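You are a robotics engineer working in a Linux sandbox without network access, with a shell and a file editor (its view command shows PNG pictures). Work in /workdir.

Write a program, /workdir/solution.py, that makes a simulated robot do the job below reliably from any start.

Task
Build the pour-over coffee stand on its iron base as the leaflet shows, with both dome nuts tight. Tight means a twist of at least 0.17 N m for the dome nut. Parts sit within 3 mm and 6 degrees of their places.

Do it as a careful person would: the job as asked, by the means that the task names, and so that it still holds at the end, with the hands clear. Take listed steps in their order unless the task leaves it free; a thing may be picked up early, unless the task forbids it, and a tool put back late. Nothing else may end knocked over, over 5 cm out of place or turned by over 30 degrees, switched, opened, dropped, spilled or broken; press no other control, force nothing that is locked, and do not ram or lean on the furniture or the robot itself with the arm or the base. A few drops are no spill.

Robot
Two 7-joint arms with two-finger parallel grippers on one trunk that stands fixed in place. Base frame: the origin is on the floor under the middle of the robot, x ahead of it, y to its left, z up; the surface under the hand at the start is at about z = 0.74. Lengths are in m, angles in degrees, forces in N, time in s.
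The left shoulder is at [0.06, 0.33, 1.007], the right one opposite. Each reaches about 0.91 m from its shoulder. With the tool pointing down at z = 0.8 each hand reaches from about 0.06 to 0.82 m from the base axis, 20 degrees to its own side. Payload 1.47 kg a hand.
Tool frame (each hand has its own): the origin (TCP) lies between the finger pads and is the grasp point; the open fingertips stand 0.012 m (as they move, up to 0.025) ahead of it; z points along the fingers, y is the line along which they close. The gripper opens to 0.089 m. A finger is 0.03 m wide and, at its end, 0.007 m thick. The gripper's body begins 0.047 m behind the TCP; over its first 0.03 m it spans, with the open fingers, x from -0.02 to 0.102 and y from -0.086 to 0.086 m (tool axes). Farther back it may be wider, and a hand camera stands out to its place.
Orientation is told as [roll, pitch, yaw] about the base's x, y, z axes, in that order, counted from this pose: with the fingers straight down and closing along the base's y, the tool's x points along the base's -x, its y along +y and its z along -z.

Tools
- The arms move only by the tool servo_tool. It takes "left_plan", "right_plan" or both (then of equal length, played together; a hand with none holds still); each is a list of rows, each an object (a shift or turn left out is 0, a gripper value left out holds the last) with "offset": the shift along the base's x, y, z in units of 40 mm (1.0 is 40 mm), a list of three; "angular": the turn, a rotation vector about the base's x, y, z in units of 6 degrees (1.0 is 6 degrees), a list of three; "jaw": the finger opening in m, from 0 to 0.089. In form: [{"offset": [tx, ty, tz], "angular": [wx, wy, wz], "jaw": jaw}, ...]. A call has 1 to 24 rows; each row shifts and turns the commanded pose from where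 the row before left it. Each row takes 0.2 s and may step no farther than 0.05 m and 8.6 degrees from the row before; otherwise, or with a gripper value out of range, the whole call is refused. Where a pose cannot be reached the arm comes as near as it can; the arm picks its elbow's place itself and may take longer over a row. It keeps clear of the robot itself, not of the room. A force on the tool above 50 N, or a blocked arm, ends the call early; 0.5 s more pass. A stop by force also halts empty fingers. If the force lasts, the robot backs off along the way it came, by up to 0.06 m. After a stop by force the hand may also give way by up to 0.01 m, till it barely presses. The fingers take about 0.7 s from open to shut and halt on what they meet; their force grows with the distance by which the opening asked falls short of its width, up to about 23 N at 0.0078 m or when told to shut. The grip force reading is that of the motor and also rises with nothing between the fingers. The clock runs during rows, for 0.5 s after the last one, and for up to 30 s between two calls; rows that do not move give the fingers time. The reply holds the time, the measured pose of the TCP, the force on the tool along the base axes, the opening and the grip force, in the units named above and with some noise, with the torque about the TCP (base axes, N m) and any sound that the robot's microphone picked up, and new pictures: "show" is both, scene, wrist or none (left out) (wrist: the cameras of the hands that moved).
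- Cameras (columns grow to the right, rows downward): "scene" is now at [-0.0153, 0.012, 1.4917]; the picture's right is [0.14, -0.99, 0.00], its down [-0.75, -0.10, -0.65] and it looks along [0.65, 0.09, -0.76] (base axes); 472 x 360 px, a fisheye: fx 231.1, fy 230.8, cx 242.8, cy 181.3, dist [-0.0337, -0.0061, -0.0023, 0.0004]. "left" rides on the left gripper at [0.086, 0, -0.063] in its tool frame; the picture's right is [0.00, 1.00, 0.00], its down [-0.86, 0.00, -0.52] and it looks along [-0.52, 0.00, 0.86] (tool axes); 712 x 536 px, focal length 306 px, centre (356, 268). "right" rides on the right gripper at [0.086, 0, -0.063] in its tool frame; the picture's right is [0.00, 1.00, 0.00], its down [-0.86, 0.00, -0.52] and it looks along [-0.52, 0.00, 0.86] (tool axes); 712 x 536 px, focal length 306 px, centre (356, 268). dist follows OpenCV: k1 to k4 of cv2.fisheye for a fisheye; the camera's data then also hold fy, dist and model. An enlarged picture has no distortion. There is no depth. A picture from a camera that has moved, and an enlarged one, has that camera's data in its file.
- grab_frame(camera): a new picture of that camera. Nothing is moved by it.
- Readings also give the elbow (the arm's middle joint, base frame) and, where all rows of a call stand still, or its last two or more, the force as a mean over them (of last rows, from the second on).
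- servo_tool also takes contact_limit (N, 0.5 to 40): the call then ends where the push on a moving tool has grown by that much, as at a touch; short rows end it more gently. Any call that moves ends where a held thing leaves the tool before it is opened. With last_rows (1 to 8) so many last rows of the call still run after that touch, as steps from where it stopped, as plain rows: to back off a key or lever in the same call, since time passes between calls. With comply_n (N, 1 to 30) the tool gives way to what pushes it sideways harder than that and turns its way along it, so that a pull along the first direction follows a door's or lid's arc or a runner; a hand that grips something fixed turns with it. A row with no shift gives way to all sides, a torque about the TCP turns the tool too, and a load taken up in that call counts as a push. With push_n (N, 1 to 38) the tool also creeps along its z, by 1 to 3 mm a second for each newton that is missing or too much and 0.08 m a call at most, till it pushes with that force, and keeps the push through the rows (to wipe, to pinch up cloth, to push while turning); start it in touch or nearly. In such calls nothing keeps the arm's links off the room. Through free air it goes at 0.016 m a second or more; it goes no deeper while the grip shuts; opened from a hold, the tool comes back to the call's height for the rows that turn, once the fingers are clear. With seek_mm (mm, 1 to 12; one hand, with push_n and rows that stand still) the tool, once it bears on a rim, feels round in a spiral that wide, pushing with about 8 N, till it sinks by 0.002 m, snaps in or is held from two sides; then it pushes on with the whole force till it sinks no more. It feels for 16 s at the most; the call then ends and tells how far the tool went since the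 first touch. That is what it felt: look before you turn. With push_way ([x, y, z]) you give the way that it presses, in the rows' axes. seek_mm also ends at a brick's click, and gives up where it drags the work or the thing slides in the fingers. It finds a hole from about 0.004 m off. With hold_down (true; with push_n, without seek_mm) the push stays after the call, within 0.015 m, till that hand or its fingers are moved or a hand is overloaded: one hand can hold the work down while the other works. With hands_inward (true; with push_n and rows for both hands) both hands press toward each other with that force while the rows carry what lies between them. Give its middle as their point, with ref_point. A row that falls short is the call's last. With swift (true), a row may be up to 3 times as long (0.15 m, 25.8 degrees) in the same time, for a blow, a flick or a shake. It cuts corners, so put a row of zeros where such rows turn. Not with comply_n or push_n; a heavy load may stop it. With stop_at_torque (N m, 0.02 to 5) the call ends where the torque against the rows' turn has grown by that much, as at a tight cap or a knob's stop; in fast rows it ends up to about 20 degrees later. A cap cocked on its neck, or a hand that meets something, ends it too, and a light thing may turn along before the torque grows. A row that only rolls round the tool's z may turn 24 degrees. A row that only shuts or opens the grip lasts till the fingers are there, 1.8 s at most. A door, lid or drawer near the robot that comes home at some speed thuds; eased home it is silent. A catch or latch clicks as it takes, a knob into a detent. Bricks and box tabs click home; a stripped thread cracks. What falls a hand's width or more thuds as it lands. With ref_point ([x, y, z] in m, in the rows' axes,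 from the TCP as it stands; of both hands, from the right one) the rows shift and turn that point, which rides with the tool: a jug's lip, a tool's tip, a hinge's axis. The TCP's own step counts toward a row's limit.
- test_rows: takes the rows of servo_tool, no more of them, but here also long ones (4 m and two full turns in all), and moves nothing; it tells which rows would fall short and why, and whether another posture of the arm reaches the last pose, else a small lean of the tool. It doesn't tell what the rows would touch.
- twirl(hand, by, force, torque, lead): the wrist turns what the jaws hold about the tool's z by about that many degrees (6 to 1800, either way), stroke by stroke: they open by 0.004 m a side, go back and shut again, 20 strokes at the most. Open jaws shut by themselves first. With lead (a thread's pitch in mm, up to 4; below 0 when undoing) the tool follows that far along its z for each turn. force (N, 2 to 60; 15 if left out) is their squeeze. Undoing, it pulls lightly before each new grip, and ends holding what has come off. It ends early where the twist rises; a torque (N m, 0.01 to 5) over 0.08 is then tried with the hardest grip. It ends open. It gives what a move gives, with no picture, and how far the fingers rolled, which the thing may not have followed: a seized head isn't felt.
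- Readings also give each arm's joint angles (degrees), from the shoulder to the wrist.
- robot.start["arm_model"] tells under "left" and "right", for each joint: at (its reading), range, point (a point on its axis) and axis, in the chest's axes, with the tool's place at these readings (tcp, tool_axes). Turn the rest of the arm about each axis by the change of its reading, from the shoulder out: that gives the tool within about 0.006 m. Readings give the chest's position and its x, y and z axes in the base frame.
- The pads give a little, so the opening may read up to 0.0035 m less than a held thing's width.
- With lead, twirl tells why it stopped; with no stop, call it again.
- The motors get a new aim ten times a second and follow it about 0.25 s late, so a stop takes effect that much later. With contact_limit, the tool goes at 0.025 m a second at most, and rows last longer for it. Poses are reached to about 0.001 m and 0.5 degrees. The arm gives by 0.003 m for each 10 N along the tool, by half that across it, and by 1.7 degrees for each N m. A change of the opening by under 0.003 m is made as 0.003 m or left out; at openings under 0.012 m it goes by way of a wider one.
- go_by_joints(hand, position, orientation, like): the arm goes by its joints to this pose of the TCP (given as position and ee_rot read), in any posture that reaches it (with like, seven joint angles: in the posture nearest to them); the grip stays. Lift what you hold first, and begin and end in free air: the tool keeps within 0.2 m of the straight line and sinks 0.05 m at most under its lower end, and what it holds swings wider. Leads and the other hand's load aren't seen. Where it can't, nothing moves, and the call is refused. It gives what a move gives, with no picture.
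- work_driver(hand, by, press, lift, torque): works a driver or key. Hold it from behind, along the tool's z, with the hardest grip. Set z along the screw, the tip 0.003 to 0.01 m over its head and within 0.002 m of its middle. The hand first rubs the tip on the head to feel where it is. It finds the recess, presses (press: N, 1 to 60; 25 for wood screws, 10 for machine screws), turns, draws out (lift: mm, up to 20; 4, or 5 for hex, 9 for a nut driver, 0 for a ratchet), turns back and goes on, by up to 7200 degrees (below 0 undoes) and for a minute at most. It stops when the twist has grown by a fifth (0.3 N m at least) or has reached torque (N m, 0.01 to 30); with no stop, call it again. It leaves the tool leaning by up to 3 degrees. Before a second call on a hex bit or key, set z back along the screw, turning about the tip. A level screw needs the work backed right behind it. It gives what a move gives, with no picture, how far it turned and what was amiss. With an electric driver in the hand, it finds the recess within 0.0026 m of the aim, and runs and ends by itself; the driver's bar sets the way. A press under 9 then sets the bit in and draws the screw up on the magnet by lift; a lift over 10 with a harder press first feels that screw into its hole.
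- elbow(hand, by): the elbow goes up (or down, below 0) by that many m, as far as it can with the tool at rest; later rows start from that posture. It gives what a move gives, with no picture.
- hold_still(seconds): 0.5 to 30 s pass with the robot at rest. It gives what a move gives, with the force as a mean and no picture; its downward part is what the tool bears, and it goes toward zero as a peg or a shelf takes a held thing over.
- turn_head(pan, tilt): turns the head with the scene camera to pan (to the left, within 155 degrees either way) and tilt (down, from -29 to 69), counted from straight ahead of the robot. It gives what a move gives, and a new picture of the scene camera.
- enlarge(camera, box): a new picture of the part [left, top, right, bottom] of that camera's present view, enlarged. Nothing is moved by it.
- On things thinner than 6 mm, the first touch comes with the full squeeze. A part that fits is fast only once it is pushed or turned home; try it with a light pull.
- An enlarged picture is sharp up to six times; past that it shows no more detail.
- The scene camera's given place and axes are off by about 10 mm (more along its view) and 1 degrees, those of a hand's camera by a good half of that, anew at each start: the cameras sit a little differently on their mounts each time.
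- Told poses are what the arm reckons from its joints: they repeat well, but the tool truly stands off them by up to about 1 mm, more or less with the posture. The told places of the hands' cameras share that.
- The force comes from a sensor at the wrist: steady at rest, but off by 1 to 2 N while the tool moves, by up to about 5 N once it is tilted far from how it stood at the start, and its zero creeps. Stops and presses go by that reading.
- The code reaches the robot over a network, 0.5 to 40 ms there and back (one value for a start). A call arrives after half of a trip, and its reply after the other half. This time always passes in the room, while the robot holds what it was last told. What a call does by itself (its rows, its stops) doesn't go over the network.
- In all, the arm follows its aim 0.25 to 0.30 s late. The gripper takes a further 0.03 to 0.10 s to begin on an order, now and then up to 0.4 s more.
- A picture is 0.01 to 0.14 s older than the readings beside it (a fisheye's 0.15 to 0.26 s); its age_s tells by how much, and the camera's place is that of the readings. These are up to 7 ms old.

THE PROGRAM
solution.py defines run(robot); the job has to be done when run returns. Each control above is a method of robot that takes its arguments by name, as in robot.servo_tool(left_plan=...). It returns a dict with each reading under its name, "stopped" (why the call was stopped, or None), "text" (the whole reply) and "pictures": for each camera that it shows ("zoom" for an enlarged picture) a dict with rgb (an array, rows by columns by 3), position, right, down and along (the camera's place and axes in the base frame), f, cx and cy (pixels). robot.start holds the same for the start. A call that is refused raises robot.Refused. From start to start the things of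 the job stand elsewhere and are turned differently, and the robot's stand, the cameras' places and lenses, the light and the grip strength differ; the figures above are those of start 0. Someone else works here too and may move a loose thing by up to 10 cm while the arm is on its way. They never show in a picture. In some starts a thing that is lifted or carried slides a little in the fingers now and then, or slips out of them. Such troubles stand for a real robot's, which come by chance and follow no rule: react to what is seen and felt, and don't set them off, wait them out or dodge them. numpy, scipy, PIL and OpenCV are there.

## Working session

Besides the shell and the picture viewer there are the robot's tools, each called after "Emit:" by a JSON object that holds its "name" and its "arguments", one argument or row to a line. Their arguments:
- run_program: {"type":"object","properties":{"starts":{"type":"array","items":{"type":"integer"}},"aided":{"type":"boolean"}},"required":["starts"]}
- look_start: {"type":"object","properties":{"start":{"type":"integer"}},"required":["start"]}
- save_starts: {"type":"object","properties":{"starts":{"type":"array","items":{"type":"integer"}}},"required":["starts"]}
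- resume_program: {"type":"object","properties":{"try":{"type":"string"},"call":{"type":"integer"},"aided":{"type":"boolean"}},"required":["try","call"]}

Start 0 reads:
time: 0.0
left_position: [0.405, 0.2245, 1.0351]
left_ee_rot: [0.0, 0.0, 0.0]
left_ft_force: [0.0, 0.0, 0.0]
left_ft_torque: [0.0, 0.0, 0.0]
left_grip_width: 0.0888
left_grip_force: 0.2
left_joint angles: [37.1, -24.2, -16.7, 128.1, -7.0, 75.2, -156.4]
left_elbow: [0.0099, 0.3868, 1.295]
right_position: [0.4407, -0.1402, 1.039]
right_ee_rot: [0.0, 0.0, 0.0]
right_ft_force: [0.0, 0.0, 0.0]
right_ft_torque: [0.0, 0.0, 0.0]
right_grip_width: 0.0888
right_grip_force: 0.0
right_joint angles: [83.4, -17.2, -50.0, 115.9, -13.6, 75.8, -142.0]
right_elbow: [0.094, -0.3889, 1.2971]
chest position: [0.0, 0.0, 1.007]
chest axes: [[1.0, 0.0004, 0.0], [-0.0004, 1.0, 0.0], [0.0, 0.0, 1.0]]
head pan, tilt: [7.9, 49.3]
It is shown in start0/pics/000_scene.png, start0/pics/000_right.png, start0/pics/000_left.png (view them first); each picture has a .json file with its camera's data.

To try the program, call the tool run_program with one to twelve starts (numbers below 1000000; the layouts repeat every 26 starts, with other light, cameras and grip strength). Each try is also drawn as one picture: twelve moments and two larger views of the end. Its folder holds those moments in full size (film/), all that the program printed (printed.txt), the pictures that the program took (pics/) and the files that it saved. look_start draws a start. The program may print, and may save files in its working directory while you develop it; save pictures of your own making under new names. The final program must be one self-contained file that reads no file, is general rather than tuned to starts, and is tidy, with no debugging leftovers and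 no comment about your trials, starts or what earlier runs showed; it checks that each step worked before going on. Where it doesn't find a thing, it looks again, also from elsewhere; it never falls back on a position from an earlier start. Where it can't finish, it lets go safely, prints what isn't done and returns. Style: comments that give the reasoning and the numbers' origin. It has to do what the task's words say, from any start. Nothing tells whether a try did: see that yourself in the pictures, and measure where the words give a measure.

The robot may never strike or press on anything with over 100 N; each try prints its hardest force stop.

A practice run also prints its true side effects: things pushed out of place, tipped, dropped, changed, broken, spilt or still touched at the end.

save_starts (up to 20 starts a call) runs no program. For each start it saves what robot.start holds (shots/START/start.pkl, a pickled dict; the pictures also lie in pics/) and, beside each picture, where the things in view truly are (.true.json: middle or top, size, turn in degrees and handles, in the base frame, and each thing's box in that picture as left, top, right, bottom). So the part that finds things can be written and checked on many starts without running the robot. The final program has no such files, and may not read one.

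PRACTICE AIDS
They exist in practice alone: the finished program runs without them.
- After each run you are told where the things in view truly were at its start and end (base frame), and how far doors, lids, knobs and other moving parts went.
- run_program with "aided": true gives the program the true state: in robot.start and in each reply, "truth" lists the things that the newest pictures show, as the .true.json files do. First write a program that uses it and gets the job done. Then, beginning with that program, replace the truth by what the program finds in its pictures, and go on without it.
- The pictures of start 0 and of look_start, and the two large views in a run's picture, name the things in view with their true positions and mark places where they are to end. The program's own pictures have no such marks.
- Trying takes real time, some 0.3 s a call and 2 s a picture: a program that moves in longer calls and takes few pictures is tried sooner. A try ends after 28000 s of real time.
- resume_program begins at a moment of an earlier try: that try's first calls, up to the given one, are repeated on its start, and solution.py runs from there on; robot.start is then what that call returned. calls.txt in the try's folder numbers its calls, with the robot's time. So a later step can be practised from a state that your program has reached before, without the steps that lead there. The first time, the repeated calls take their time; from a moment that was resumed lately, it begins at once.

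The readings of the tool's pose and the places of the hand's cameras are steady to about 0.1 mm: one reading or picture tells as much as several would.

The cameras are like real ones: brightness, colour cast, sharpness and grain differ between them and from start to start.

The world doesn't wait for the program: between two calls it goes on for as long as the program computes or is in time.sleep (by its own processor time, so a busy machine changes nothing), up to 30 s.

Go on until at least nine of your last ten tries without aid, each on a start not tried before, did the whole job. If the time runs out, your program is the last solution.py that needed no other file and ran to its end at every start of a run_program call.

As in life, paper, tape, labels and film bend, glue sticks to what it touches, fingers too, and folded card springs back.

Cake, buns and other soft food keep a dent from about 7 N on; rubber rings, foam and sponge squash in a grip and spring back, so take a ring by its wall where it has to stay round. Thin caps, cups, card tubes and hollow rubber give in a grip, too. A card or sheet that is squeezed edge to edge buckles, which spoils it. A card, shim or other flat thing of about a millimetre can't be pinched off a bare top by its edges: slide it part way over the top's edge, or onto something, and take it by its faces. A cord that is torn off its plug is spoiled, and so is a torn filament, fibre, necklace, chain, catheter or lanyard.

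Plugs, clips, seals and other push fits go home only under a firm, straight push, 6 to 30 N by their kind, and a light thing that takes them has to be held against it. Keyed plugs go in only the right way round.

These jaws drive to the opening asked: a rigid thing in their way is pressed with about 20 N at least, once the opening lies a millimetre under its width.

```bash
cd /workdir; ls -laR . | head -50; cat start0/pics/*.json; nproc; free -g; python3 -c "import cv2, scipy, numpy; print(cv2.__version__, scipy.__version__, numpy.__version__)"; pip list 2>/dev/null
```

```text
.:
total 16
drwxr-xr-x  4 agent agent 4096 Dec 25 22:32 .
drwxr-xr-x 22 root  root  4096 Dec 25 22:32 ..
drwxr-xr-x  2 agent agent 4096 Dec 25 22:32 pics
drwxr-xr-x  3 agent agent 4096 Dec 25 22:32 start0

./pics:
total 8
drwxr-xr-x 2 agent agent 4096 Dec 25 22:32 .
drwxr-xr-x 4 agent agent 4096 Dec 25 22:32 ..

./start0:
total 12
drwxr-xr-x 3 agent agent 4096 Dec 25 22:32 .
drwxr-xr-x 4 agent agent 4096 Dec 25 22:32 ..
drwxr-xr-x 2 agent agent 4096 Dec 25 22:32 pics

./start0/pics:
total 1324
drwxr-xr-x 2 agent agent   4096 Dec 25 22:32 .
drwxr-xr-x 3 agent agent   4096 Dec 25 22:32 ..
-rw-r--r-- 1 agent agent    194 Jan  1  1970 000_left.json
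-rw-r--r-- 1 agent agent 563155 Jan  1  1970 000_left.png
-rw-r--r-- 1 agent agent    195 Jan  1  1970 000_right.json
-rw-r--r-- 1 agent agent 495675 Jan  1  1970 000_right.png
-rw-r--r-- 1 agent agent    276 Jan  1  1970 000_scene.json
-rw-r--r-- 1 agent agent 266647 Jan  1  1970 000_scene.png
{"position": [0.3187, 0.2246, 1.0985], "right": [0.0001, 1.0, -0.0002], "down": [0.8559, -0.0, 0.5173], "along": [0.5173, -0.0003, -0.8559], "f": 306.2, "cx": 356.0, "cy": 268.0, "age_s": 0.046}{"position": [0.3545, -0.1408, 1.1019], "right": [-0.0002, 1.0, -0.0001], "down": [0.8556, 0.0002, 0.5177], "along": [0.5177, -0.0, -0.8556], "f": 306.2, "cx": 356.0, "cy": 268.0, "age_s": 0.031}{"position": [-0.0153, 0.012, 1.4917], "right": [0.1376, -0.9905, 0.0], "down": [-0.7506, -0.1042, -0.6524], "along": [0.6462, 0.0897, -0.7578], "f": 231.1, "cx": 242.8, "cy": 181.3, "fy": 230.8, "dist": [-0.0337, -0.0061, -0.0023, 0.0004], "model": "fisheye", "age_s": 0.226}2
               total        used        free      shared  buff/cache   available
Mem:               3           0           3           0           0           3
Swap:              0           0           0
4.12.0 1.16.1 2.3.5
```

View /workdir/start0/pics/000_scene.png

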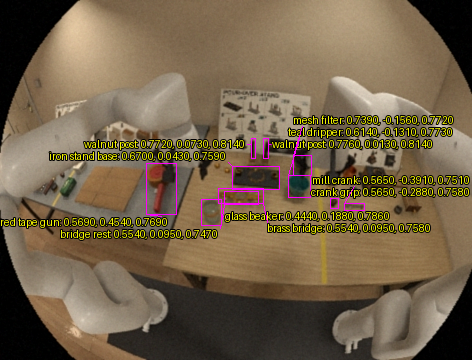

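View /workdir/start0/pics/000_right.png

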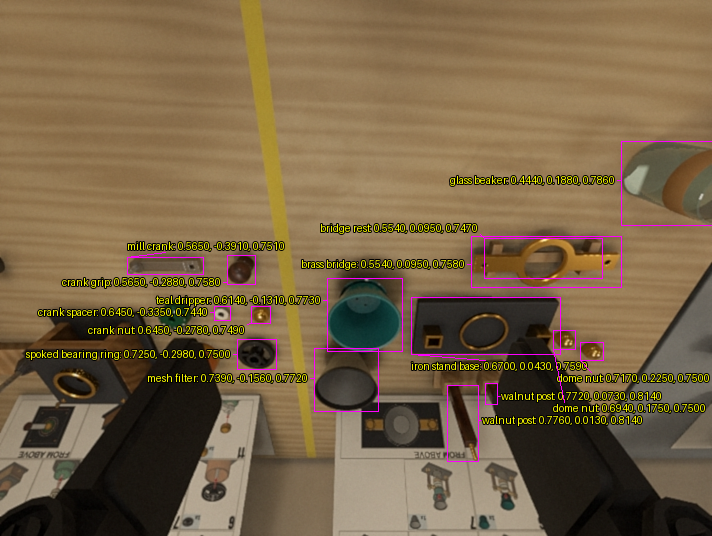

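View /workdir/start0/pics/000_left.png

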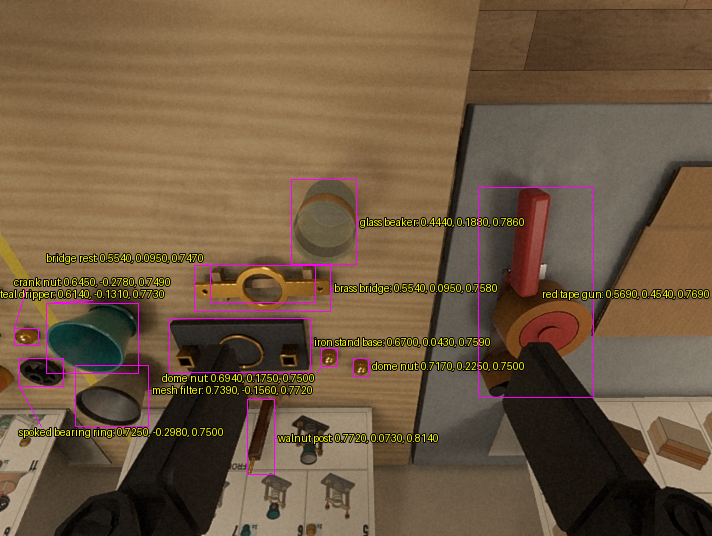

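```bash
cd /workdir; cat > solution.py <<'E'
import numpy as np, pickle
from PIL import Image
def run(robot):
    s=robot.start
    print({k:(v if k not in('pictures',) else list(v)) for k,v in s.items()})
    r=robot.enlarge(camera='scene',box=[215,82,320,165])
    print(r['text'])
    print({k:(v if k!='rgb' else v.shape) for k,v in r['pictures']['zoom'].items()})
    r=robot.enlarge(camera='scene',box=[215,85,270,125])
    r=robot.enlarge(camera='scene',box=[260,85,315,125])
    r=robot.enlarge(camera='scene',box=[215,120,270,160])
    r=robot.enlarge(camera='scene',box=[260,120,315,160])
    r=robot.enlarge(camera='scene',box=[190,130,330,235])
    r=robot.enlarge(camera='right',box=[300,220,630,470])
    r=robot.enlarge(camera='left',box=[150,170,400,400])
E
```

```text
(no output)
```

Emit:
{"name": "run_program", "arguments": {
  "starts": [0],
  "aided": true
}}

```text
start 0: the program ran to its end; ended at 0 s after 8 calls; force stops 0; side effects: none; picture: runs/001_start0/film.png
truly, at the start (base frame, m): iron stand base middle [0.67, 0.043, 0.759], turned -90.0 degrees; walnut post middle [0.772, 0.073, 0.814], turned -86.0 degrees; walnut post middle [0.776, 0.013, 0.814], turned -86.0 degrees; glass beaker middle [0.444, 0.188, 0.786], turned -141.0 degrees; brass bridge middle [0.554, 0.095, 0.758], turned -89.0 degrees; teal dripper middle [0.614, -0.131, 0.773], turned 18.0 degrees; mesh filter middle [0.739, -0.156, 0.772], turned -85.0 degrees; dome nut middle [0.717, 0.225, 0.75], turned 173.0 degrees; dome nut middle [0.694, 0.175, 0.75], turned -122.0 degrees; crank grip middle [0.565, -0.288, 0.758], turned -90.0 degrees; bridge rest middle [0.554, 0.095, 0.747], turned -89.0 degrees; crank nut middle [0.645, -0.278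, 0.749], turned -90.0 degrees; red tape gun middle [0.569, 0.454, 0.769], turned 10.0 degrees; mill crank middle [0.565, -0.391, 0.751], turned -90.0 degrees; crank spacer middle [0.645, -0.335, 0.744], turned -90.0 degrees; spoked bearing ring middle [0.725, -0.298, 0.75], turned -90.0 degrees
truly, at the end (base frame, m): iron stand base middle [0.67, 0.043, 0.759], turned -90.0 degrees; walnut post middle [0.772, 0.073, 0.814], turned -86.0 degrees; walnut post middle [0.776, 0.013, 0.814], turned -86.0 degrees; glass beaker middle [0.444, 0.188, 0.786], turned -141.0 degrees; brass bridge middle [0.554, 0.095, 0.758], turned -89.0 degrees; teal dripper middle [0.614, -0.131, 0.773], turned 18.0 degrees; mesh filter middle [0.739, -0.156, 0.772], turned -85.0 degrees; dome nut middle [0.717, 0.225, 0.75], turned 173.0 degrees; dome nut middle [0.694, 0.175, 0.75], turned -122.0 degrees; crank grip middle [0.565, -0.288, 0.758], turned -90.0 degrees; bridge rest middle [0.554, 0.095, 0.747], turned -89.0 degrees; crank nut middle [0.645, -0.278, 0.749], turned -90.0 degrees; red tape gun middle [0.569, 0.454, 0.769], turned 10.0 degrees; mill crank middle [0.565, -0.391, 0.751], turned -90.0 degrees; crank spacer middle [0.645, -0.335, 0.744], turned -90.0 degrees; spoked bearing ring middle [0.725, -0.298, 0.75], turned -90.0 degrees
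: 0, 'foot_top_z': [0.74, 0.758]}, {'name': 'red tape gun', 'centre': [0.569, 0.454, 0.769], 'size': [0.307, 0.125, 0.058], 'yaw': 10.0, 'tilt': 0, 'foot_top_z': [0.74, 0.798], 'handles': [[0.48, 0.421, 0.769]]}, {'name': 'mill crank', 'centre': [0.565, -0.391, 0.751], 'size': [0.09, 0.018, 0.023], 'yaw': -90.0, 'tilt': 0, 'foot_top_z': [0.74, 0.763]}, {'name': 'crank spacer', 'centre': [0.645, -0.335, 0.744], 'size': [0.02, 0.019, 0.009], 'yaw': -90.0, 'tilt': 0, 'foot_top_z': [0.74, 0.749]}, {'name': 'spoked bearing ring', 'centre': [0.725, -0.298, 0.75], 'size': [0.059, 0.059, 0.02], 'yaw': -90.0, 'tilt': 0, 'foot_top_z': [0.74, 0.76]}], 'pictures': ['scene', 'right', 'left'], 'arm_model': {'left': {'at': [37.1, -24.16, -16.7, 128.12, -6.97, 75.19, -156.42], 'range': [[-175.0, 175.0], [-116.0, 118.0], [-175.0, 175.0], [-3.0, 181.0], [-175.0, 175.0], [-95.0, 178.0], [-175.0, 175.0]], 'point': [[0.06, 0.33, 0.0], [0.06, 0.33, 0.0], [-0.0357, 0.4023, 0.2673], [0.01, 0.3867, 0.2879], [0.3353, 0.255, 0.275], [0.3353, 0.255, 0.275], [0.405, 0.2245, 0.1781]], 'axis': [[0.0, 0.0, -1.0], [0.6032, 0.7976, 0.0], [0.3265, -0.2469, -0.9124], [0.3687, 0.9221, -0.1176], [-0.8862, 0.3869, 0.2547], [0.4, 0.9165, -0.0003], [-0.0007, 0.0006, 1.0]], 'slides': [False, False, False, False, False, False, False], 'tcp': [0.4051, 0.2244, 0.0283], 'tool_axes': [[-1.0, -0.0001, -0.0007], [-0.0001, 1.0, -0.0006], [0.0007, -0.0006, -1.0]]}, 'right': {'at': [83.38, -17.23, -50.01, 115.86, -13.59, 75.77, -141.96], 'range': [[-175.0, 175.0], [-116.0, 118.0], [-175.0, 175.0], [-3.0, 181.0], [-175.0, 175.0], [-95.0, 178.0], [-175.0, 175.0]], 'point': [[0.06, -0.33, 0.0], [0.06, -0.33, 0.0], [0.05, -0.4162, 0.2799], [0.0937, -0.3888, 0.2898], [0.3808, -0.187, 0.2789], [0.3808, -0.187, 0.2789], [0.4408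, -0.1402, 0.1819]], 'axis': [[0.0, 0.0, 1.0], [-0.9933, 0.1152, 0.0], [-0.0341, -0.2942, 0.9551], [-0.5541, 0.8009, 0.2269], [0.7633, 0.5976, -0.2453], [-0.6166, 0.7873, -0.0008], [0.0009, -0.0004, -1.0]], 'slides': [False, False, False, False, False, False, False], 'tcp': [0.4409, -0.1403, 0.0321], 'tool_axes': [[-1.0, -0.0005, -0.0009], [-0.0005, 1.0, -0.0004], [0.0009, -0.0004, -1.0]]}}}
4.03 times; it has an f, cx and cy of its own
{'position': array([-0.0153,  0.0121,  1.4917]), 'right': array([ 0.1373, -0.9905,  0.    ]), 'down': array([-0.7507, -0.104 , -0.6524]), 'along': array([ 0.6463,  0.0896, -0.7579]), 'f': 931.6, 'cx': 121.1, 'cy': 494.9, 'age_s': 0.233, 'rgb': (472, 472, 3)}
```

Emit:
{"name": "save_starts", "arguments": {
  "starts": [0,1,2,3,4,5,6,7,8,9,10,11,12]
}}

```text
shots/0: start.pkl, pics/000_scene.true.json, pics/000_right.true.json, pics/000_left.true.json
shots/1: start.pkl, pics/000_scene.true.json, pics/000_right.true.json, pics/000_left.true.json
shots/2: start.pkl, pics/000_scene.true.json, pics/000_right.true.json, pics/000_left.true.json
shots/3: start.pkl, pics/000_scene.true.json, pics/000_right.true.json, pics/000_left.true.json
shots/4: start.pkl, pics/000_scene.true.json, pics/000_right.true.json, pics/000_left.true.json
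shots/5: start.pkl, pics/000_scene.true.json, pics/000_right.true.json, pics/000_left.true.json
shots/6: start.pkl, pics/000_scene.true.json, pics/000_right.true.json, pics/000_left.true.json
shots/7: start.pkl, pics/000_scene.true.json, pics/000_right.true.json, pics/000_left.true.json
shots/8: start.pkl, pics/000_scene.true.json, pics/000_right.true.json, pics/000_left.true.json
shots/9: start.pkl, pics/000_scene.true.json, pics/000_right.true.json, pics/000_left.true.json
shots/10: start.pkl, pics/000_scene.true.json, pics/000_right.true.json, pics/000_left.true.json
shots/11: start.pkl, pics/000_scene.true.json, pics/000_right.true.json, pics/000_left.true.json
shots/12: start.pkl, pics/000_scene.true.json, pics/000_right.true.json, pics/000_left.true.json
```

```bash
cd /workdir; find runs/001_start0 -type f; cat runs/001_start0/printed.txt | head -c 5000; echo; cat shots/0/pics/000_left.true.json
```

```text
runs/001_start0/film/01_0s.png
runs/001_start0/film/11_0s.png
runs/001_start0/film/09_0s.png
runs/001_start0/film/03_0s.png
runs/001_start0/film/06_0s.png
runs/001_start0/film/02_0s.png
runs/001_start0/film/00_0s.png
runs/001_start0/film/04_0s.png
runs/001_start0/film/10_0s.png
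runs/001_start0/film/08_0s.png
runs/001_start0/film/07_0s.png
runs/001_start0/film/05_0s.png
runs/001_start0/calls.txt
runs/001_start0/solution.py
runs/001_start0/printed.txt
runs/001_start0/pics/007_zoom.json
runs/001_start0/pics/004_zoom.png
runs/001_start0/pics/008_zoom.png
runs/001_start0/pics/000_scene.png
runs/001_start0/pics/003_zoom.json
runs/001_start0/pics/005_zoom.png
runs/001_start0/pics/000_left.json
runs/001_start0/pics/000_left.png
runs/001_start0/pics/002_zoom.json
runs/001_start0/pics/000_scene.json
runs/001_start0/pics/007_zoom.png
runs/001_start0/pics/008_zoom.json
runs/001_start0/pics/000_right.png
runs/001_start0/pics/001_zoom.png
runs/001_start0/pics/001_zoom.json
runs/001_start0/pics/006_zoom.json
runs/001_start0/pics/006_zoom.png
runs/001_start0/pics/004_zoom.json
runs/001_start0/pics/003_zoom.png
runs/001_start0/pics/002_zoom.png
runs/001_start0/pics/005_zoom.json
runs/001_start0/pics/000_right.json
runs/001_start0/film.png
{'stopped': None, 'text': 'time: 0.0\nleft_position: [0.405, 0.2245, 1.0351]\nleft_ee_rot: [0.0, 0.0, 0.0]\nleft_ft_force: [0.0, 0.0, 0.0]\nleft_ft_torque: [0.0, 0.0, 0.0]\nleft_grip_width: 0.0888\nleft_grip_force: 0.2\nleft_joint angles: [37.1, -24.2, -16.7, 128.1, -7.0, 75.2, -156.4]\nleft_elbow: [0.0099, 0.3868, 1.295]\nright_position: [0.4407, -0.1402, 1.039]\nright_ee_rot: [0.0, 0.0, 0.0]\nright_ft_force: [0.0, 0.0, 0.0]\nright_ft_torque: [0.0, 0.0, 0.0]\nright_grip_width: 0.0888\nright_grip_force: 0.0\nright_joint angles: [83.4, -17.2, -50.0, 115.9, -13.6, 75.8, -142.0]\nright_elbow: [0.094, -0.3889, 1.2971]\nchest position: [0.0, 0.0, 1.007]\nchest axes: [[1.0, 0.0004, 0.0], [-0.0004, 1.0, 0.0], [0.0, 0.0, 1.0]]\nhead pan, tilt: [7.9, 49.3]', 'time': 0.0, 'left_position': [0.405, 0.2245, 1.0351], 'left_ee_rot': [0.0, 0.0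, 0.0], 'left_ft_force': [0.0, 0.0, 0.0], 'left_ft_torque': [0.0, 0.0, 0.0], 'left_grip_width': 0.0888, 'left_grip_force': 0.2, 'left_joint angles': [37.1, -24.2, -16.7, 128.1, -7.0, 75.2, -156.4], 'left_elbow': [0.0099, 0.3868, 1.295], 'right_position': [0.4407, -0.1402, 1.039], 'right_ee_rot': [0.0, 0.0, 0.0], 'right_ft_force': [0.0, 0.0, 0.0], 'right_ft_torque': [0.0, 0.0, 0.0], 'right_grip_width': 0.0888, 'right_grip_force': 0.0, 'right_joint angles': [83.4, -17.2, -50.0, 115.9, -13.6, 75.8, -142.0], 'right_elbow': [0.094, -0.3889, 1.2971], 'chest position': [0.0, 0.0, 1.007], 'chest axes': [[1.0, 0.0004, 0.0], [-0.0004, 1.0, 0.0], [0.0, 0.0, 1.0]], 'head pan, tilt': [7.9, 49.3], 'truth': [{'name': 'iron stand base', 'centre': [0.67, 0.043, 0.759], 'size': [0.196, 0.1, 0.038], 'yaw': -90.0, 'tilt': 0, 'foot_top_z': [0.74, 0.778]}, {'name': 'walnut post', 'centre': [0.772, 0.073, 0.814], 'size': [0.016, 0.016, 0.132], 'yaw': -86.0, 'tilt': 0, 'foot_top_z': [0.748, 0.88]}, {'name': 'walnut post', 'centre': [0.776, 0.013, 0.814], 'size': [0.016, 0.016, 0.132], 'yaw': -86.0, 'tilt': 0, 'foot_top_z': [0.748, 0.88]}, {'name': 'glass beaker', 'centre': [0.444, 0.188, 0.786], 'size': [0.06, 0.06, 0.092], 'yaw': -141.0, 'tilt': 0, 'foot_top_z': [0.74, 0.832]}, {'name': 'brass bridge', 'centre': [0.554, 0.095, 0.758], 'size': [0.176, 0.07, 0.008], 'yaw': -89.0, 'tilt': 0, 'foot_top_z': [0.754, 0.762]}, {'name': 'teal dripper', 'centre': [0.614, -0.131, 0.773], 'size': [0.092, 0.092, 0.067], 'yaw': 18.0, 'tilt': 0, 'foot_top_z': [0.74, 0.807]}, {'name': 'mesh filter', 'centre': [0.739, -0.156, 0.772], 'size': [0.091, 0.091, 0.064], 'yaw': -85.0, 'tilt': 0, 'foot_top_z': [0.74, 0.804]}, {'name': 'dome nut', 'centre': [0.717, 0.225, 0.75], 'size': [0.025, 0.024, 0.021], 'yaw': 173.0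, 'tilt': 0, 'foot_top_z': [0.74, 0.761]}, {'name': 'dome nut', 'centre': [0.694, 0.175, 0.75], 'size': [0.025, 0.024, 0.021], 'yaw': -122.0, 'tilt': 0, 'foot_top_z': [0.74, 0.761]}, {'name': 'crank grip', 'centre': [0.565, -0.288, 0.758], 'size': [0.029, 0.029, 0.037], 'yaw': -90.0, 'tilt': 0, 'foot_top_z': [0.74, 0.777]}, {'name': 'bridge rest', 'centre': [0.554, 0.095, 0.747], 'size': [0.132, 0.048, 0.014], 'yaw': -89.0, 'tilt': 0, 'foot_top_z': [0.74, 0.754]}, {'name': 'crank nut', 'centre': [0.645, -0.278, 0.749], 'size': [0.025, 0.024, 0.018], 'yaw': -90.0, 'tilt': 0, 'foot_top_z': [0.74, 0.758]}, {'name': 'red tape gun', 'centre': [0.569, 0.454, 0.769], 'size': [0.307, 0.125, 0.058], 'yaw': 10.0, 'tilt': 0, 'foot_top_z': [0.74, 0.798], 'handles': [[0.48, 0.421, 0.769]]}, {'name': 'mill crank', 'centre': [0.565, -0.391, 0.751], 'size': [0.09, 0.018, 0.023], 'yaw': -90.0, 'tilt': 0, 'foot_top_z': [0.74, 0.763]}, {'name': 'crank spacer', 'centre': [0.645, -0.335, 0.744], 'size': [0.02, 0.019, 0.009], 'yaw': -90.0, 'tilt': 0, 'foot_top_z': [0.74, 0.749]}, {'name': 'spoked bearing ring', 'centre': [0.725, -0.298, 0.75], 'size': [0.059, 0.059, 0.02], 'yaw': -90.0, 'tilt': 0, 'foot_top_z': [0.74, 0.76]}], 'pictures': ['scene', 'right', 'left'], 'arm_model': {'left': {'at': [37.1, -24.16, -16.7, 128.12, -6.97, 75.19, -156.42], 'range': [[-175.0, 175.0], [-116.0, 118.0], [-175.0, 175.0], [-3.0, 181.0], [-175.0, 175.0], [-95.0, 178.0], [-175.0, 175.0]], 'point': [[0.06, 0.33, 0.0], [0.06, 0.33, 0.0], [-0.0357, 0.4023, 0.2673], [0.01, 0.3867, 0.2879], [0.3353, 0.255, 0.275], [0.3353, 0.255, 0.275], [0.405, 0.2245, 0.1781]], 'axis': [[0.0, 0.0, -1.0], [0.6032, 0.7976, 0.0], [0.3265, -0.2469, -0.9124], [0.3687, 0.9221, -0.1176], [-0.8862, 0.3869, 0.2547], [0.4, 0.9165, -0.0003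], [-0.0007, 0.0006, 1.0]], 'slides': [False, False, False, False, False, False, False], 'tcp': [0.4051, 0.2244, 0.0283], 'tool_axes': [[-1.0, -0.0001, -0.0007], [-0.0001, 1.0, -0.0006], [0.0007, -0.0006, -1.0]]}, 'right': {'at': [83.38, -17.23, -50.01, 115.86, -13.59, 75.77, -141.96], 'range': [[-175.0, 175.0], [-116.0, 118.0], [-175.0, 175.0], [-3.0, 181.0], [-175.0, 175.0], [-95.0, 178.0], [-175.0, 175.0]], 'point': [[0.06, -0.33, 0.0], [0.06, -0.33, 0.0], [0.05, -0.4162, 0.2799], [0.0937, -0.3888, 0.2898], [0.3808, -0.187, 0.2789], [0.3808, -0.18
{"time_s": 0.0, "things": [{"name": "iron stand base", "centre": [0.67, 0.043, 0.759], "size": [0.196, 0.1, 0.038], "yaw": -90.0, "tilt": 0, "foot_top_z": [0.74, 0.778], "box": [169, 318, 310, 372]}, {"name": "walnut post", "centre": [0.772, 0.073, 0.814], "size": [0.016, 0.016, 0.132], "yaw": -86.0, "tilt": 0, "foot_top_z": [0.748, 0.88], "box": [247, 399, 274, 474]}, {"name": "walnut post", "centre": [0.776, 0.013, 0.814], "size": [0.016, 0.016, 0.132], "yaw": -86.0, "tilt": 0, "foot_top_z": [0.748, 0.88]}, {"name": "glass beaker", "centre": [0.444, 0.188, 0.786], "size": [0.06, 0.06, 0.092], "yaw": -141.0, "tilt": 0, "foot_top_z": [0.74, 0.832], "box": [291, 179, 356, 264]}, {"name": "brass bridge", "centre": [0.554, 0.095, 0.758], "size": [0.176, 0.07, 0.008], "yaw": -89.0, "tilt": 0, "foot_top_z": [0.754, 0.762], "box": [194, 265, 330, 311]}, {"name": "teal dripper", "centre": [0.614, -0.131, 0.773], "size": [0.092, 0.092, 0.067], "yaw": 18.0, "tilt": 0, "foot_top_z": [0.74, 0.807], "box": [46, 303, 138, 373]}, {"name": "mesh filter", "centre": [0.739, -0.156, 0.772], "size": [0.091, 0.091, 0.064], "yaw": -85.0, "tilt": 0, "foot_top_z": [0.74, 0.804], "box": [75, 365, 148, 426]}, {"name": "dome nut", "centre": [0.717, 0.225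, 0.75], "size": [0.025, 0.024, 0.021], "yaw": 173.0, "tilt": 0, "foot_top_z": [0.74, 0.761], "box": [353, 358, 368, 376]}, {"name": "dome nut", "centre": [0.694, 0.175, 0.75], "size": [0.025, 0.024, 0.021], "yaw": -122.0, "tilt": 0, "foot_top_z": [0.74, 0.761], "box": [321, 348, 337, 366]}, {"name": "crank grip", "centre": [0.565, -0.288, 0.758], "size": [0.029, 0.029, 0.037], "yaw": -90.0, "tilt": 0, "foot_top_z": [0.74, 0.777]}, {"name": "bridge rest", "centre": [0.554, 0.095, 0.747], "size": [0.132, 0.048, 0.014], "yaw": -89.0, "tilt": 0, "foot_top_z": [0.74, 0.754], "box": [210, 265, 315, 302]}, {"name": "crank nut", "centre": [0.645, -0.278, 0.749], "size": [0.025, 0.024, 0.018], "yaw": -90.0, "tilt": 0, "foot_top_z": [0.74, 0.758], "box": [14, 328, 38, 345]}, {"name": "red tape gun", "centre": [0.569, 0.454, 0.769], "size": [0.307, 0.125, 0.058], "yaw": 10.0, "tilt": 0, "foot_top_z": [0.74, 0.798], "handles": [[0.48, 0.421, 0.769]], "box": [478, 187, 593, 397]}, {"name": "mill crank", "centre": [0.565, -0.391, 0.751], "size": [0.09, 0.018, 0.023], "yaw": -90.0, "tilt": 0, "foot_top_z": [0.74, 0.763]}, {"name": "crank spacer", "centre": [0.645, -0.335, 0.744], "size": [0.02, 0.019, 0.009], "yaw": -90.0, "tilt": 0, "foot_top_z": [0.74, 0.749]}, {"name": "spoked bearing ring", "centre": [0.725, -0.298, 0.75], "size": [0.059, 0.059, 0.02], "yaw": -90.0, "tilt": 0, "foot_top_z": [0.74, 0.76], "box": [19, 358, 63, 386]}]}
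```

View /workdir/runs/001_start0/film.png

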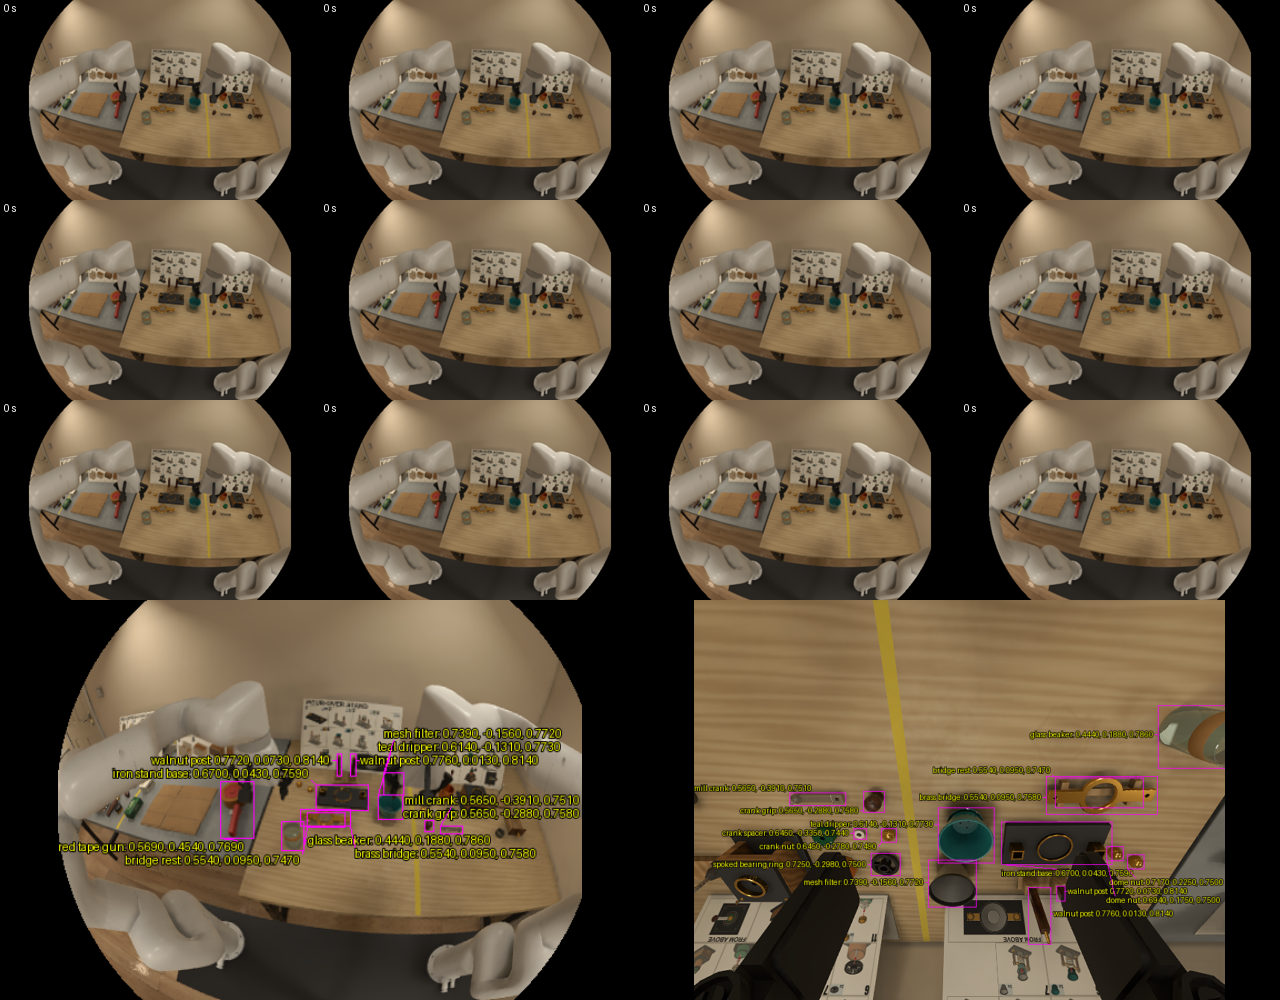

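```bash
cd /workdir; mkdir -p tmp; cat > mont.py <<'E'
import sys
from PIL import Image
def mont(files,out,cols=2,scale=1.0):
    ims=[Image.open(f).convert('RGB') for f in files]
    ims=[i.resize((int(i.width*scale),int(i.height*scale)),Image.LANCZOS) for i in ims]
    w=max(i.width for i in ims);h=max(i.height for i in ims)
    rows=(len(ims)+cols-1)//cols
    M=Image.new('RGB',(w*cols,h*rows))
    for k,i in enumerate(ims): M.paste(i,((k%cols)*w,(k//cols)*h))
    M.save(out)
if __name__=='__main__':
    mont(sys.argv[4:],sys.argv[1],int(sys.argv[2]),float(sys.argv[3]))
E
python3 mont.py tmp/a.png 3 1 runs/001_start0/pics/00[1-6]_zoom.png;  python3 mont.py tmp/b.png 2 1 runs/001_start0/pics/00[78]_zoom.png
```

```text
(no output)
```

View /workdir/tmp/a.png

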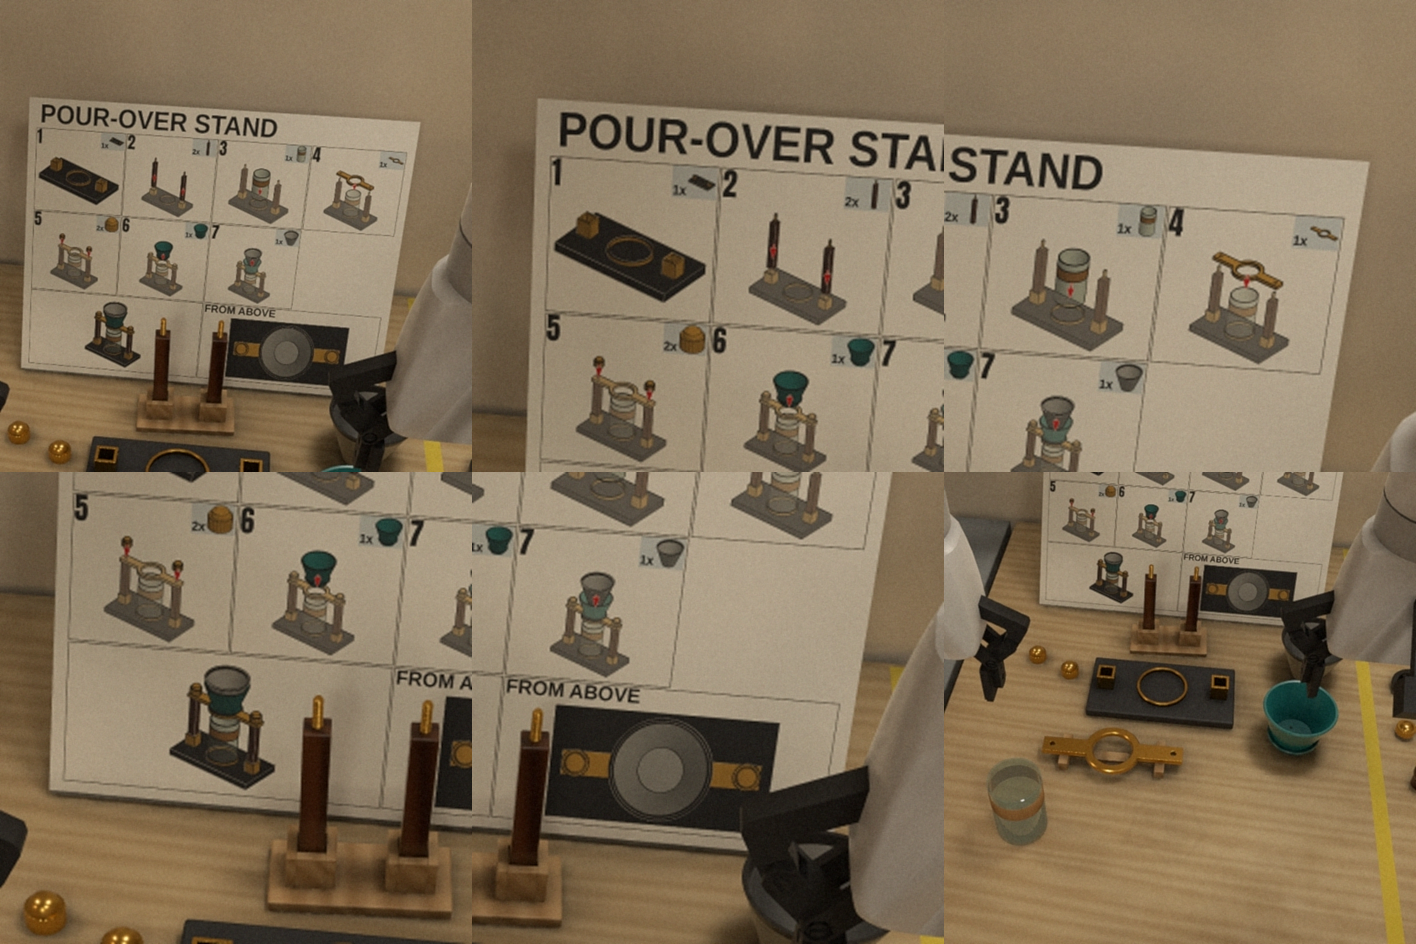

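View /workdir/tmp/b.png

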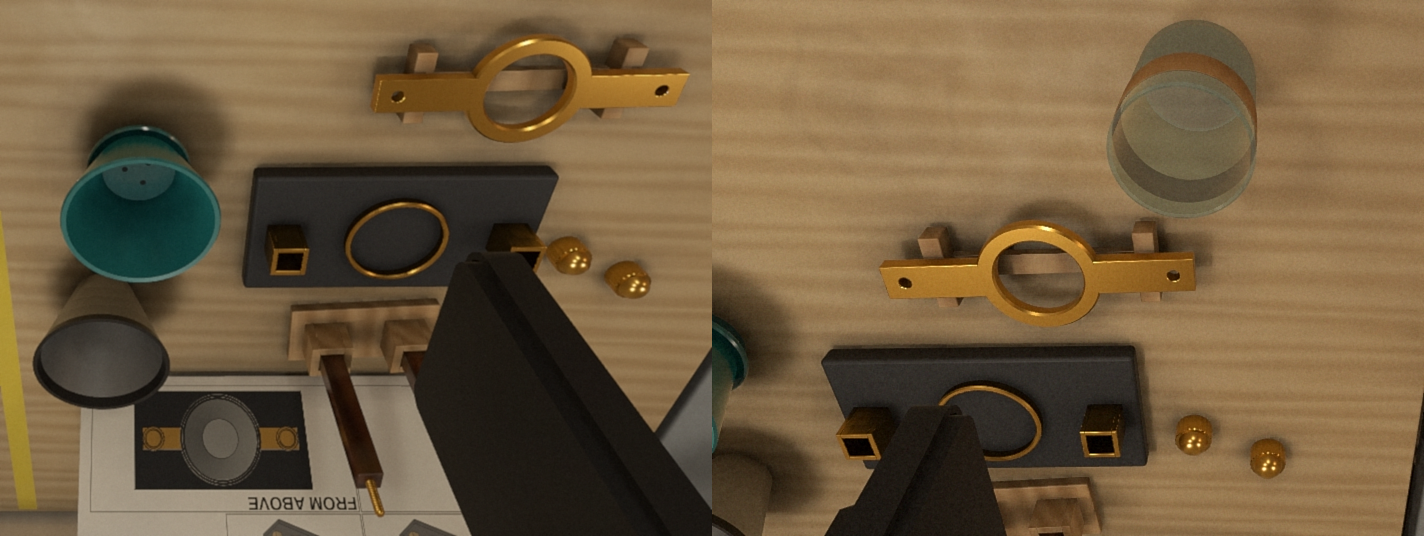

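```bash
cd /workdir; python3 - <<'E'
import json,glob,pickle
for s in range(13):
    d={}
    for c in ('scene','left','right'):
        for t in json.load(open(f'shots/{s}/pics/000_{c}.true.json'))['things']:
            d[(t['name'],tuple(t['centre']))]=t
    st=pickle.load(open(f'shots/{s}/start.pkl','rb'))
    print('---',s,st['left_position'],st['right_position'],st['head pan, tilt'],st['chest position'],st['left_ee_rot'], round(st['pictures']['left']['f']), round(st['pictures']['scene']['f']))
    print('; '.join(f"{k[0]} {t['centre']} {t['yaw']:.0f}" for k,t in sorted(d.items()) if k[0] in ('iron stand base','walnut post','glass beaker','brass bridge','teal dripper','mesh filter','dome nut') ))
    print('   sizes',{k[0][:9]:t['size'] for k,t in sorted(d.items()) if k[0] in ('iron stand base','walnut post','glass beaker','brass bridge','teal dripper','mesh filter','dome nut') }) if s in(1,2,5) else 0
    print('   other:',sorted(set(k[0] for k in d)-{'iron stand base','walnut post','glass beaker','brass bridge','teal dripper','mesh filter','dome nut'}))
E
python3 mont.py tmp/a.png 4 1 shots/{1,2,3,4,5,6,7,8,9,10,11,12}/pics/000_scene.png
```

```text
--- 0 [0.405, 0.2245, 1.0351] [0.4407, -0.1402, 1.039] [7.9, 49.3] [0.0, 0.0, 1.007] [0.0, 0.0, 0.0] 306 231
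brass bridge [0.554, 0.095, 0.758] -89; dome nut [0.694, 0.175, 0.75] -122; dome nut [0.717, 0.225, 0.75] 173; glass beaker [0.444, 0.188, 0.786] -141; iron stand base [0.67, 0.043, 0.759] -90; mesh filter [0.739, -0.156, 0.772] -85; teal dripper [0.614, -0.131, 0.773] 18; walnut post [0.772, 0.073, 0.814] -86; walnut post [0.776, 0.013, 0.814] -86
   other: ['bridge rest', 'crank grip', 'crank nut', 'crank spacer', 'mill crank', 'red tape gun', 'spoked bearing ring']
--- 1 [0.4214, 0.191, 1.0445] [0.4306, -0.1705, 1.0001] [-17.7, 60.5] [0.0002, -0.0002, 1.0071] [0.0, 0.0, 0.1] 306 231
brass bridge [0.5, 0.012, 0.758] -94; dome nut [0.494, 0.133, 0.75] -4; dome nut [0.613, 0.211, 0.75] 82; glass beaker [0.381, 0.058, 0.786] 95; iron stand base [0.655, 0.019, 0.759] -92; mesh filter [0.699, -0.179, 0.772] -160; teal dripper [0.518, -0.166, 0.773] 23; walnut post [0.763, 0.113, 0.814] -83; walnut post [0.771, 0.053, 0.814] -83
   sizes {'brass bri': [0.176, 0.07, 0.008], 'dome nut': [0.025, 0.024, 0.021], 'glass bea': [0.06, 0.06, 0.092], 'iron stan': [0.196, 0.1, 0.038], 'mesh filt': [0.091, 0.091, 0.064], 'teal drip': [0.092, 0.092, 0.067], 'walnut po': [0.016, 0.016, 0.132]}
   other: ['bridge rest', 'crank grip', 'crank nut', 'crank spacer', 'grind setting ring', 'mill crank', 'spoked bearing ring']
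--- 2 [0.4014, 0.2314, 1.0761] [0.4433, -0.1335, 1.011] [-2.0, 50.1] [0.0001, -0.0002, 1.0068] [0.0, 0.0, 0.2] 306 231
brass bridge [0.505, 0.039, 0.758] -92; dome nut [0.565, 0.223, 0.75] 71; dome nut [0.676, 0.2, 0.75] -177; glass beaker [0.402, 0.164, 0.786] -125; iron stand base [0.67, 0.042, 0.759] -88; mesh filter [0.692, -0.145, 0.772] -97; teal dripper [0.508, -0.164, 0.773] 64; walnut post [0.768, -0.039, 0.814] -95; walnut post [0.773, 0.021, 0.814] -95
   sizes {'brass bri': [0.176, 0.07, 0.008], 'dome nut': [0.025, 0.024, 0.021], 'glass bea': [0.06, 0.06, 0.092], 'iron stan': [0.196, 0.1, 0.038], 'mesh filt': [0.091, 0.091, 0.064], 'teal drip': [0.092, 0.092, 0.067], 'walnut po': [0.016, 0.016, 0.132]}
   other: ['bridge rest', 'crank grip', 'crank nut', 'crank spacer', 'grind setting ring', 'mill crank', 'spoked bearing ring']
--- 3 [0.433, 0.1614, 0.992] [0.4366, -0.1534, 1.003] [-12.4, 55.8] [-0.0001, -0.0, 1.0069] [0.0, 0.1, 0.0] 306 231
brass bridge [0.515, -0.002, 0.758] -57; dome nut [0.456, 0.178, 0.75] 22; dome nut [0.692, 0.15, 0.75] 24; glass beaker [0.578, 0.195, 0.786] 95; iron stand base [0.665, 0.0, 0.759] -90; mesh filter [0.688, -0.184, 0.772] -16; teal dripper [0.45, -0.16, 0.773] 178; walnut post [0.776, 0.13, 0.814] -89; walnut post [0.777, 0.07, 0.814] -89
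   other: ['bridge rest', 'crank grip', 'crank nut', 'crank spacer', 'grind setting ring', 'mill crank', 'red tape gun']
--- 4 [0.4186, 0.1972, 1.065] [0.437, -0.151, 1.0605] [11.8, 57.7] [0.0001, 0.0, 1.007] [0.0, 0.0, 0.0] 306 231
brass bridge [0.527, 0.071, 0.758] -97; dome nut [0.531, 0.197, 0.75] 9; dome nut [0.572, 0.278, 0.75] -107; glass beaker [0.724, 0.27, 0.786] -31; iron stand base [0.651, 0.101, 0.759] -90; mesh filter [0.727, -0.075, 0.772] 67; teal dripper [0.487, -0.107, 0.773] -38; walnut post [0.76, 0.152, 0.814] -82; walnut post [0.769, 0.092, 0.814] -82
   other: ['bridge rest', 'crank grip', 'crank nut', 'crank spacer', 'grind setting ring', 'mill crank', 'spoked bearing ring']
--- 5 [0.3691, 0.1305, 1.0839] [0.4288, -0.1744, 1.0015] [-22.0, 31.5] [-0.0002, 0.0, 1.0069] [0.0, 0.0, 0.0] 306 231
brass bridge [0.546, -0.056, 0.758] -85; dome nut [0.411, 0.019, 0.75] 74; dome nut [0.503, 0.128, 0.75] -67; glass beaker [0.597, 0.092, 0.786] -122; iron stand base [0.664, -0.065, 0.759] -87; mesh filter [0.619, -0.272, 0.772] 93; teal dripper [0.452, -0.23, 0.773] -58; walnut post [0.764, 0.02, 0.814] -92; walnut post [0.766, 0.08, 0.814] -92
   sizes {'brass bri': [0.176, 0.07, 0.008], 'dome nut': [0.025, 0.024, 0.021], 'glass bea': [0.06, 0.06, 0.092], 'iron stan': [0.196, 0.1, 0.038], 'mesh filt': [0.091, 0.091, 0.064], 'teal drip': [0.092, 0.092, 0.067], 'walnut po': [0.016, 0.016, 0.132]}
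   other: ['bridge rest', 'crank grip', 'crank nut', 'crank spacer', 'mill crank', 'spoked bearing ring']
--- 6 [0.4286, 0.1752, 1.0139] [0.4116, -0.2108, 1.0829] [5.6, 59.1] [-0.0002, 0.0001, 1.0071] [0.1, 0.1, 0.2] 306 231
brass bridge [0.521, -0.012, 0.758] -92; dome nut [0.549, 0.162, 0.75] 114; dome nut [0.714, 0.141, 0.75] 79; glass beaker [0.351, 0.043, 0.786] 45; iron stand base [0.665, -0.004, 0.759] -84; mesh filter [0.714, -0.225, 0.772] -97; teal dripper [0.58, -0.193, 0.773] 4; walnut post [0.773, 0.049, 0.814] -83; walnut post [0.78, -0.011, 0.814] -83
   other: ['bridge rest', 'crank grip', 'crank nut', 'crank spacer', 'mill crank', 'red tape gun']
--- 7 [0.4868, 0.2195, 0.9846] [0.454, -0.2011, 0.9891] [19.3, 68.0] [0.0001, -0.0001, 1.007] [-0.1, 0.0, 0.0] 306 231
brass bridge [0.553, 0.031, 0.758] -89; dome nut [0.393, 0.169, 0.75] -114; dome nut [0.449, 0.073, 0.75] -108; glass beaker [0.491, 0.196, 0.786] -43; iron stand base [0.663, 0.022, 0.759] -86; mesh filter [0.751, -0.197, 0.772] -102; teal dripper [0.609, -0.163, 0.773] -144; walnut post [0.763, -0.043, 0.814] -90; walnut post [0.763, 0.017, 0.814] -90
   other: ['bridge rest', 'crank grip', 'crank nut', 'crank spacer', 'grind setting ring', 'mill crank', 'red tape gun']
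--- 8 [0.3945, 0.2418, 1.0601] [0.4197, -0.1944, 1.0677] [-0.4, 49.2] [-0.0002, 0.0001, 1.007] [0.0, 0.0, 0.0] 306 231
brass bridge [0.513, 0.083, 0.758] -79; dome nut [0.385, 0.193, 0.75] -63; dome nut [0.552, 0.233, 0.75] 45; glass beaker [0.653, 0.244, 0.786] -30; iron stand base [0.646, 0.031, 0.759] -89; mesh filter [0.693, -0.171, 0.772] -62; teal dripper [0.407, -0.095, 0.773] -88; walnut post [0.767, 0.06, 0.814] -91; walnut post [0.769, 0.12, 0.814] -91
   other: ['bridge rest', 'crank grip', 'crank nut', 'crank spacer', 'grind setting ring', 'mill crank', 'red tape gun']
--- 9 [0.382, 0.2615, 1.0878] [0.451, -0.1052, 1.0048] [0.5, 47.4] [0.0002, -0.0001, 1.007] [0.0, 0.0, 0.0] 306 231
brass bridge [0.515, 0.138, 0.758] -94; dome nut [0.419, 0.17, 0.75] -53; dome nut [0.633, 0.253, 0.75] -55; glass beaker [0.7, 0.351, 0.786] -79; iron stand base [0.667, 0.114, 0.759] -94; mesh filter [0.714, -0.085, 0.772] -112; teal dripper [0.493, -0.055, 0.773] 125; walnut post [0.773, 0.161, 0.814] -91; walnut post [0.774, 0.221, 0.814] -91
   other: ['bridge rest', 'crank grip', 'crank nut', 'crank spacer', 'grind setting ring', 'mill crank', 'spoked bearing ring']
--- 10 [0.4362, 0.1541, 1.0199] [0.4332, -0.1633, 0.9999] [8.5, 64.0] [0.0001, -0.0002, 1.0071] [0.0, 0.1, 0.0] 306 231
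brass bridge [0.519, 0.035, 0.758] -84; dome nut [0.583, 0.177, 0.75] -176; dome nut [0.69, 0.167, 0.75] 18; glass beaker [0.727, 0.248, 0.786] 79; iron stand base [0.66, 0.015, 0.759] -90; mesh filter [0.749, -0.171, 0.772] -87; teal dripper [0.524, -0.198, 0.773] 175; walnut post [0.756, 0.068, 0.814] -92; walnut post [0.758, 0.128, 0.814] -92
   other: ['bridge rest', 'crank grip', 'crank nut', 'crank spacer', 'grind setting ring', 'mill crank', 'spoked bearing ring']
--- 11 [0.4403, 0.1417, 0.9895] [0.4267, -0.1805, 1.0305] [1.2, 47.7] [-0.0001, -0.0, 1.007] [0.0, 0.0, 0.0] 306 231
brass bridge [0.536, -0.107, 0.758] -82; dome nut [0.443, -0.024, 0.75] 47; dome nut [0.472, 0.128, 0.75] -30; glass beaker [0.705, 0.121, 0.786] 126; iron stand base [0.657, -0.051, 0.759] 86; mesh filter [0.722, -0.226, 0.772] -104; teal dripper [0.526, -0.285, 0.773] -166; walnut post [0.768, -0.062, 0.814] -95; walnut post [0.773, -0.002, 0.814] -95
   other: ['bridge rest', 'crank grip', 'crank nut', 'crank spacer', 'mill crank', 'post holder', 'red tape gun']
--- 12 [0.4518, 0.2279, 1.038] [0.3737, -0.1171, 1.0846] [9.7, 44.0] [0.0001, -0.0002, 1.007] [0.1, 0.0, 0.0] 306 231
brass bridge [0.546, 0.012, 0.758] -96; dome nut [0.569, 0.165, 0.75] -106; dome nut [0.703, 0.254, 0.75] -118; glass beaker [0.446, 0.164, 0.786] 61; iron stand base [0.675, 0.021, 0.759] -88; mesh filter [0.709, -0.176, 0.772] 42; teal dripper [0.502, -0.163, 0.773] -132; walnut post [0.774, 0.041, 0.814] -92; walnut post [0.776, 0.101, 0.814] -92
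   other: ['bridge rest', 'crank grip', 'red tape gun']
```

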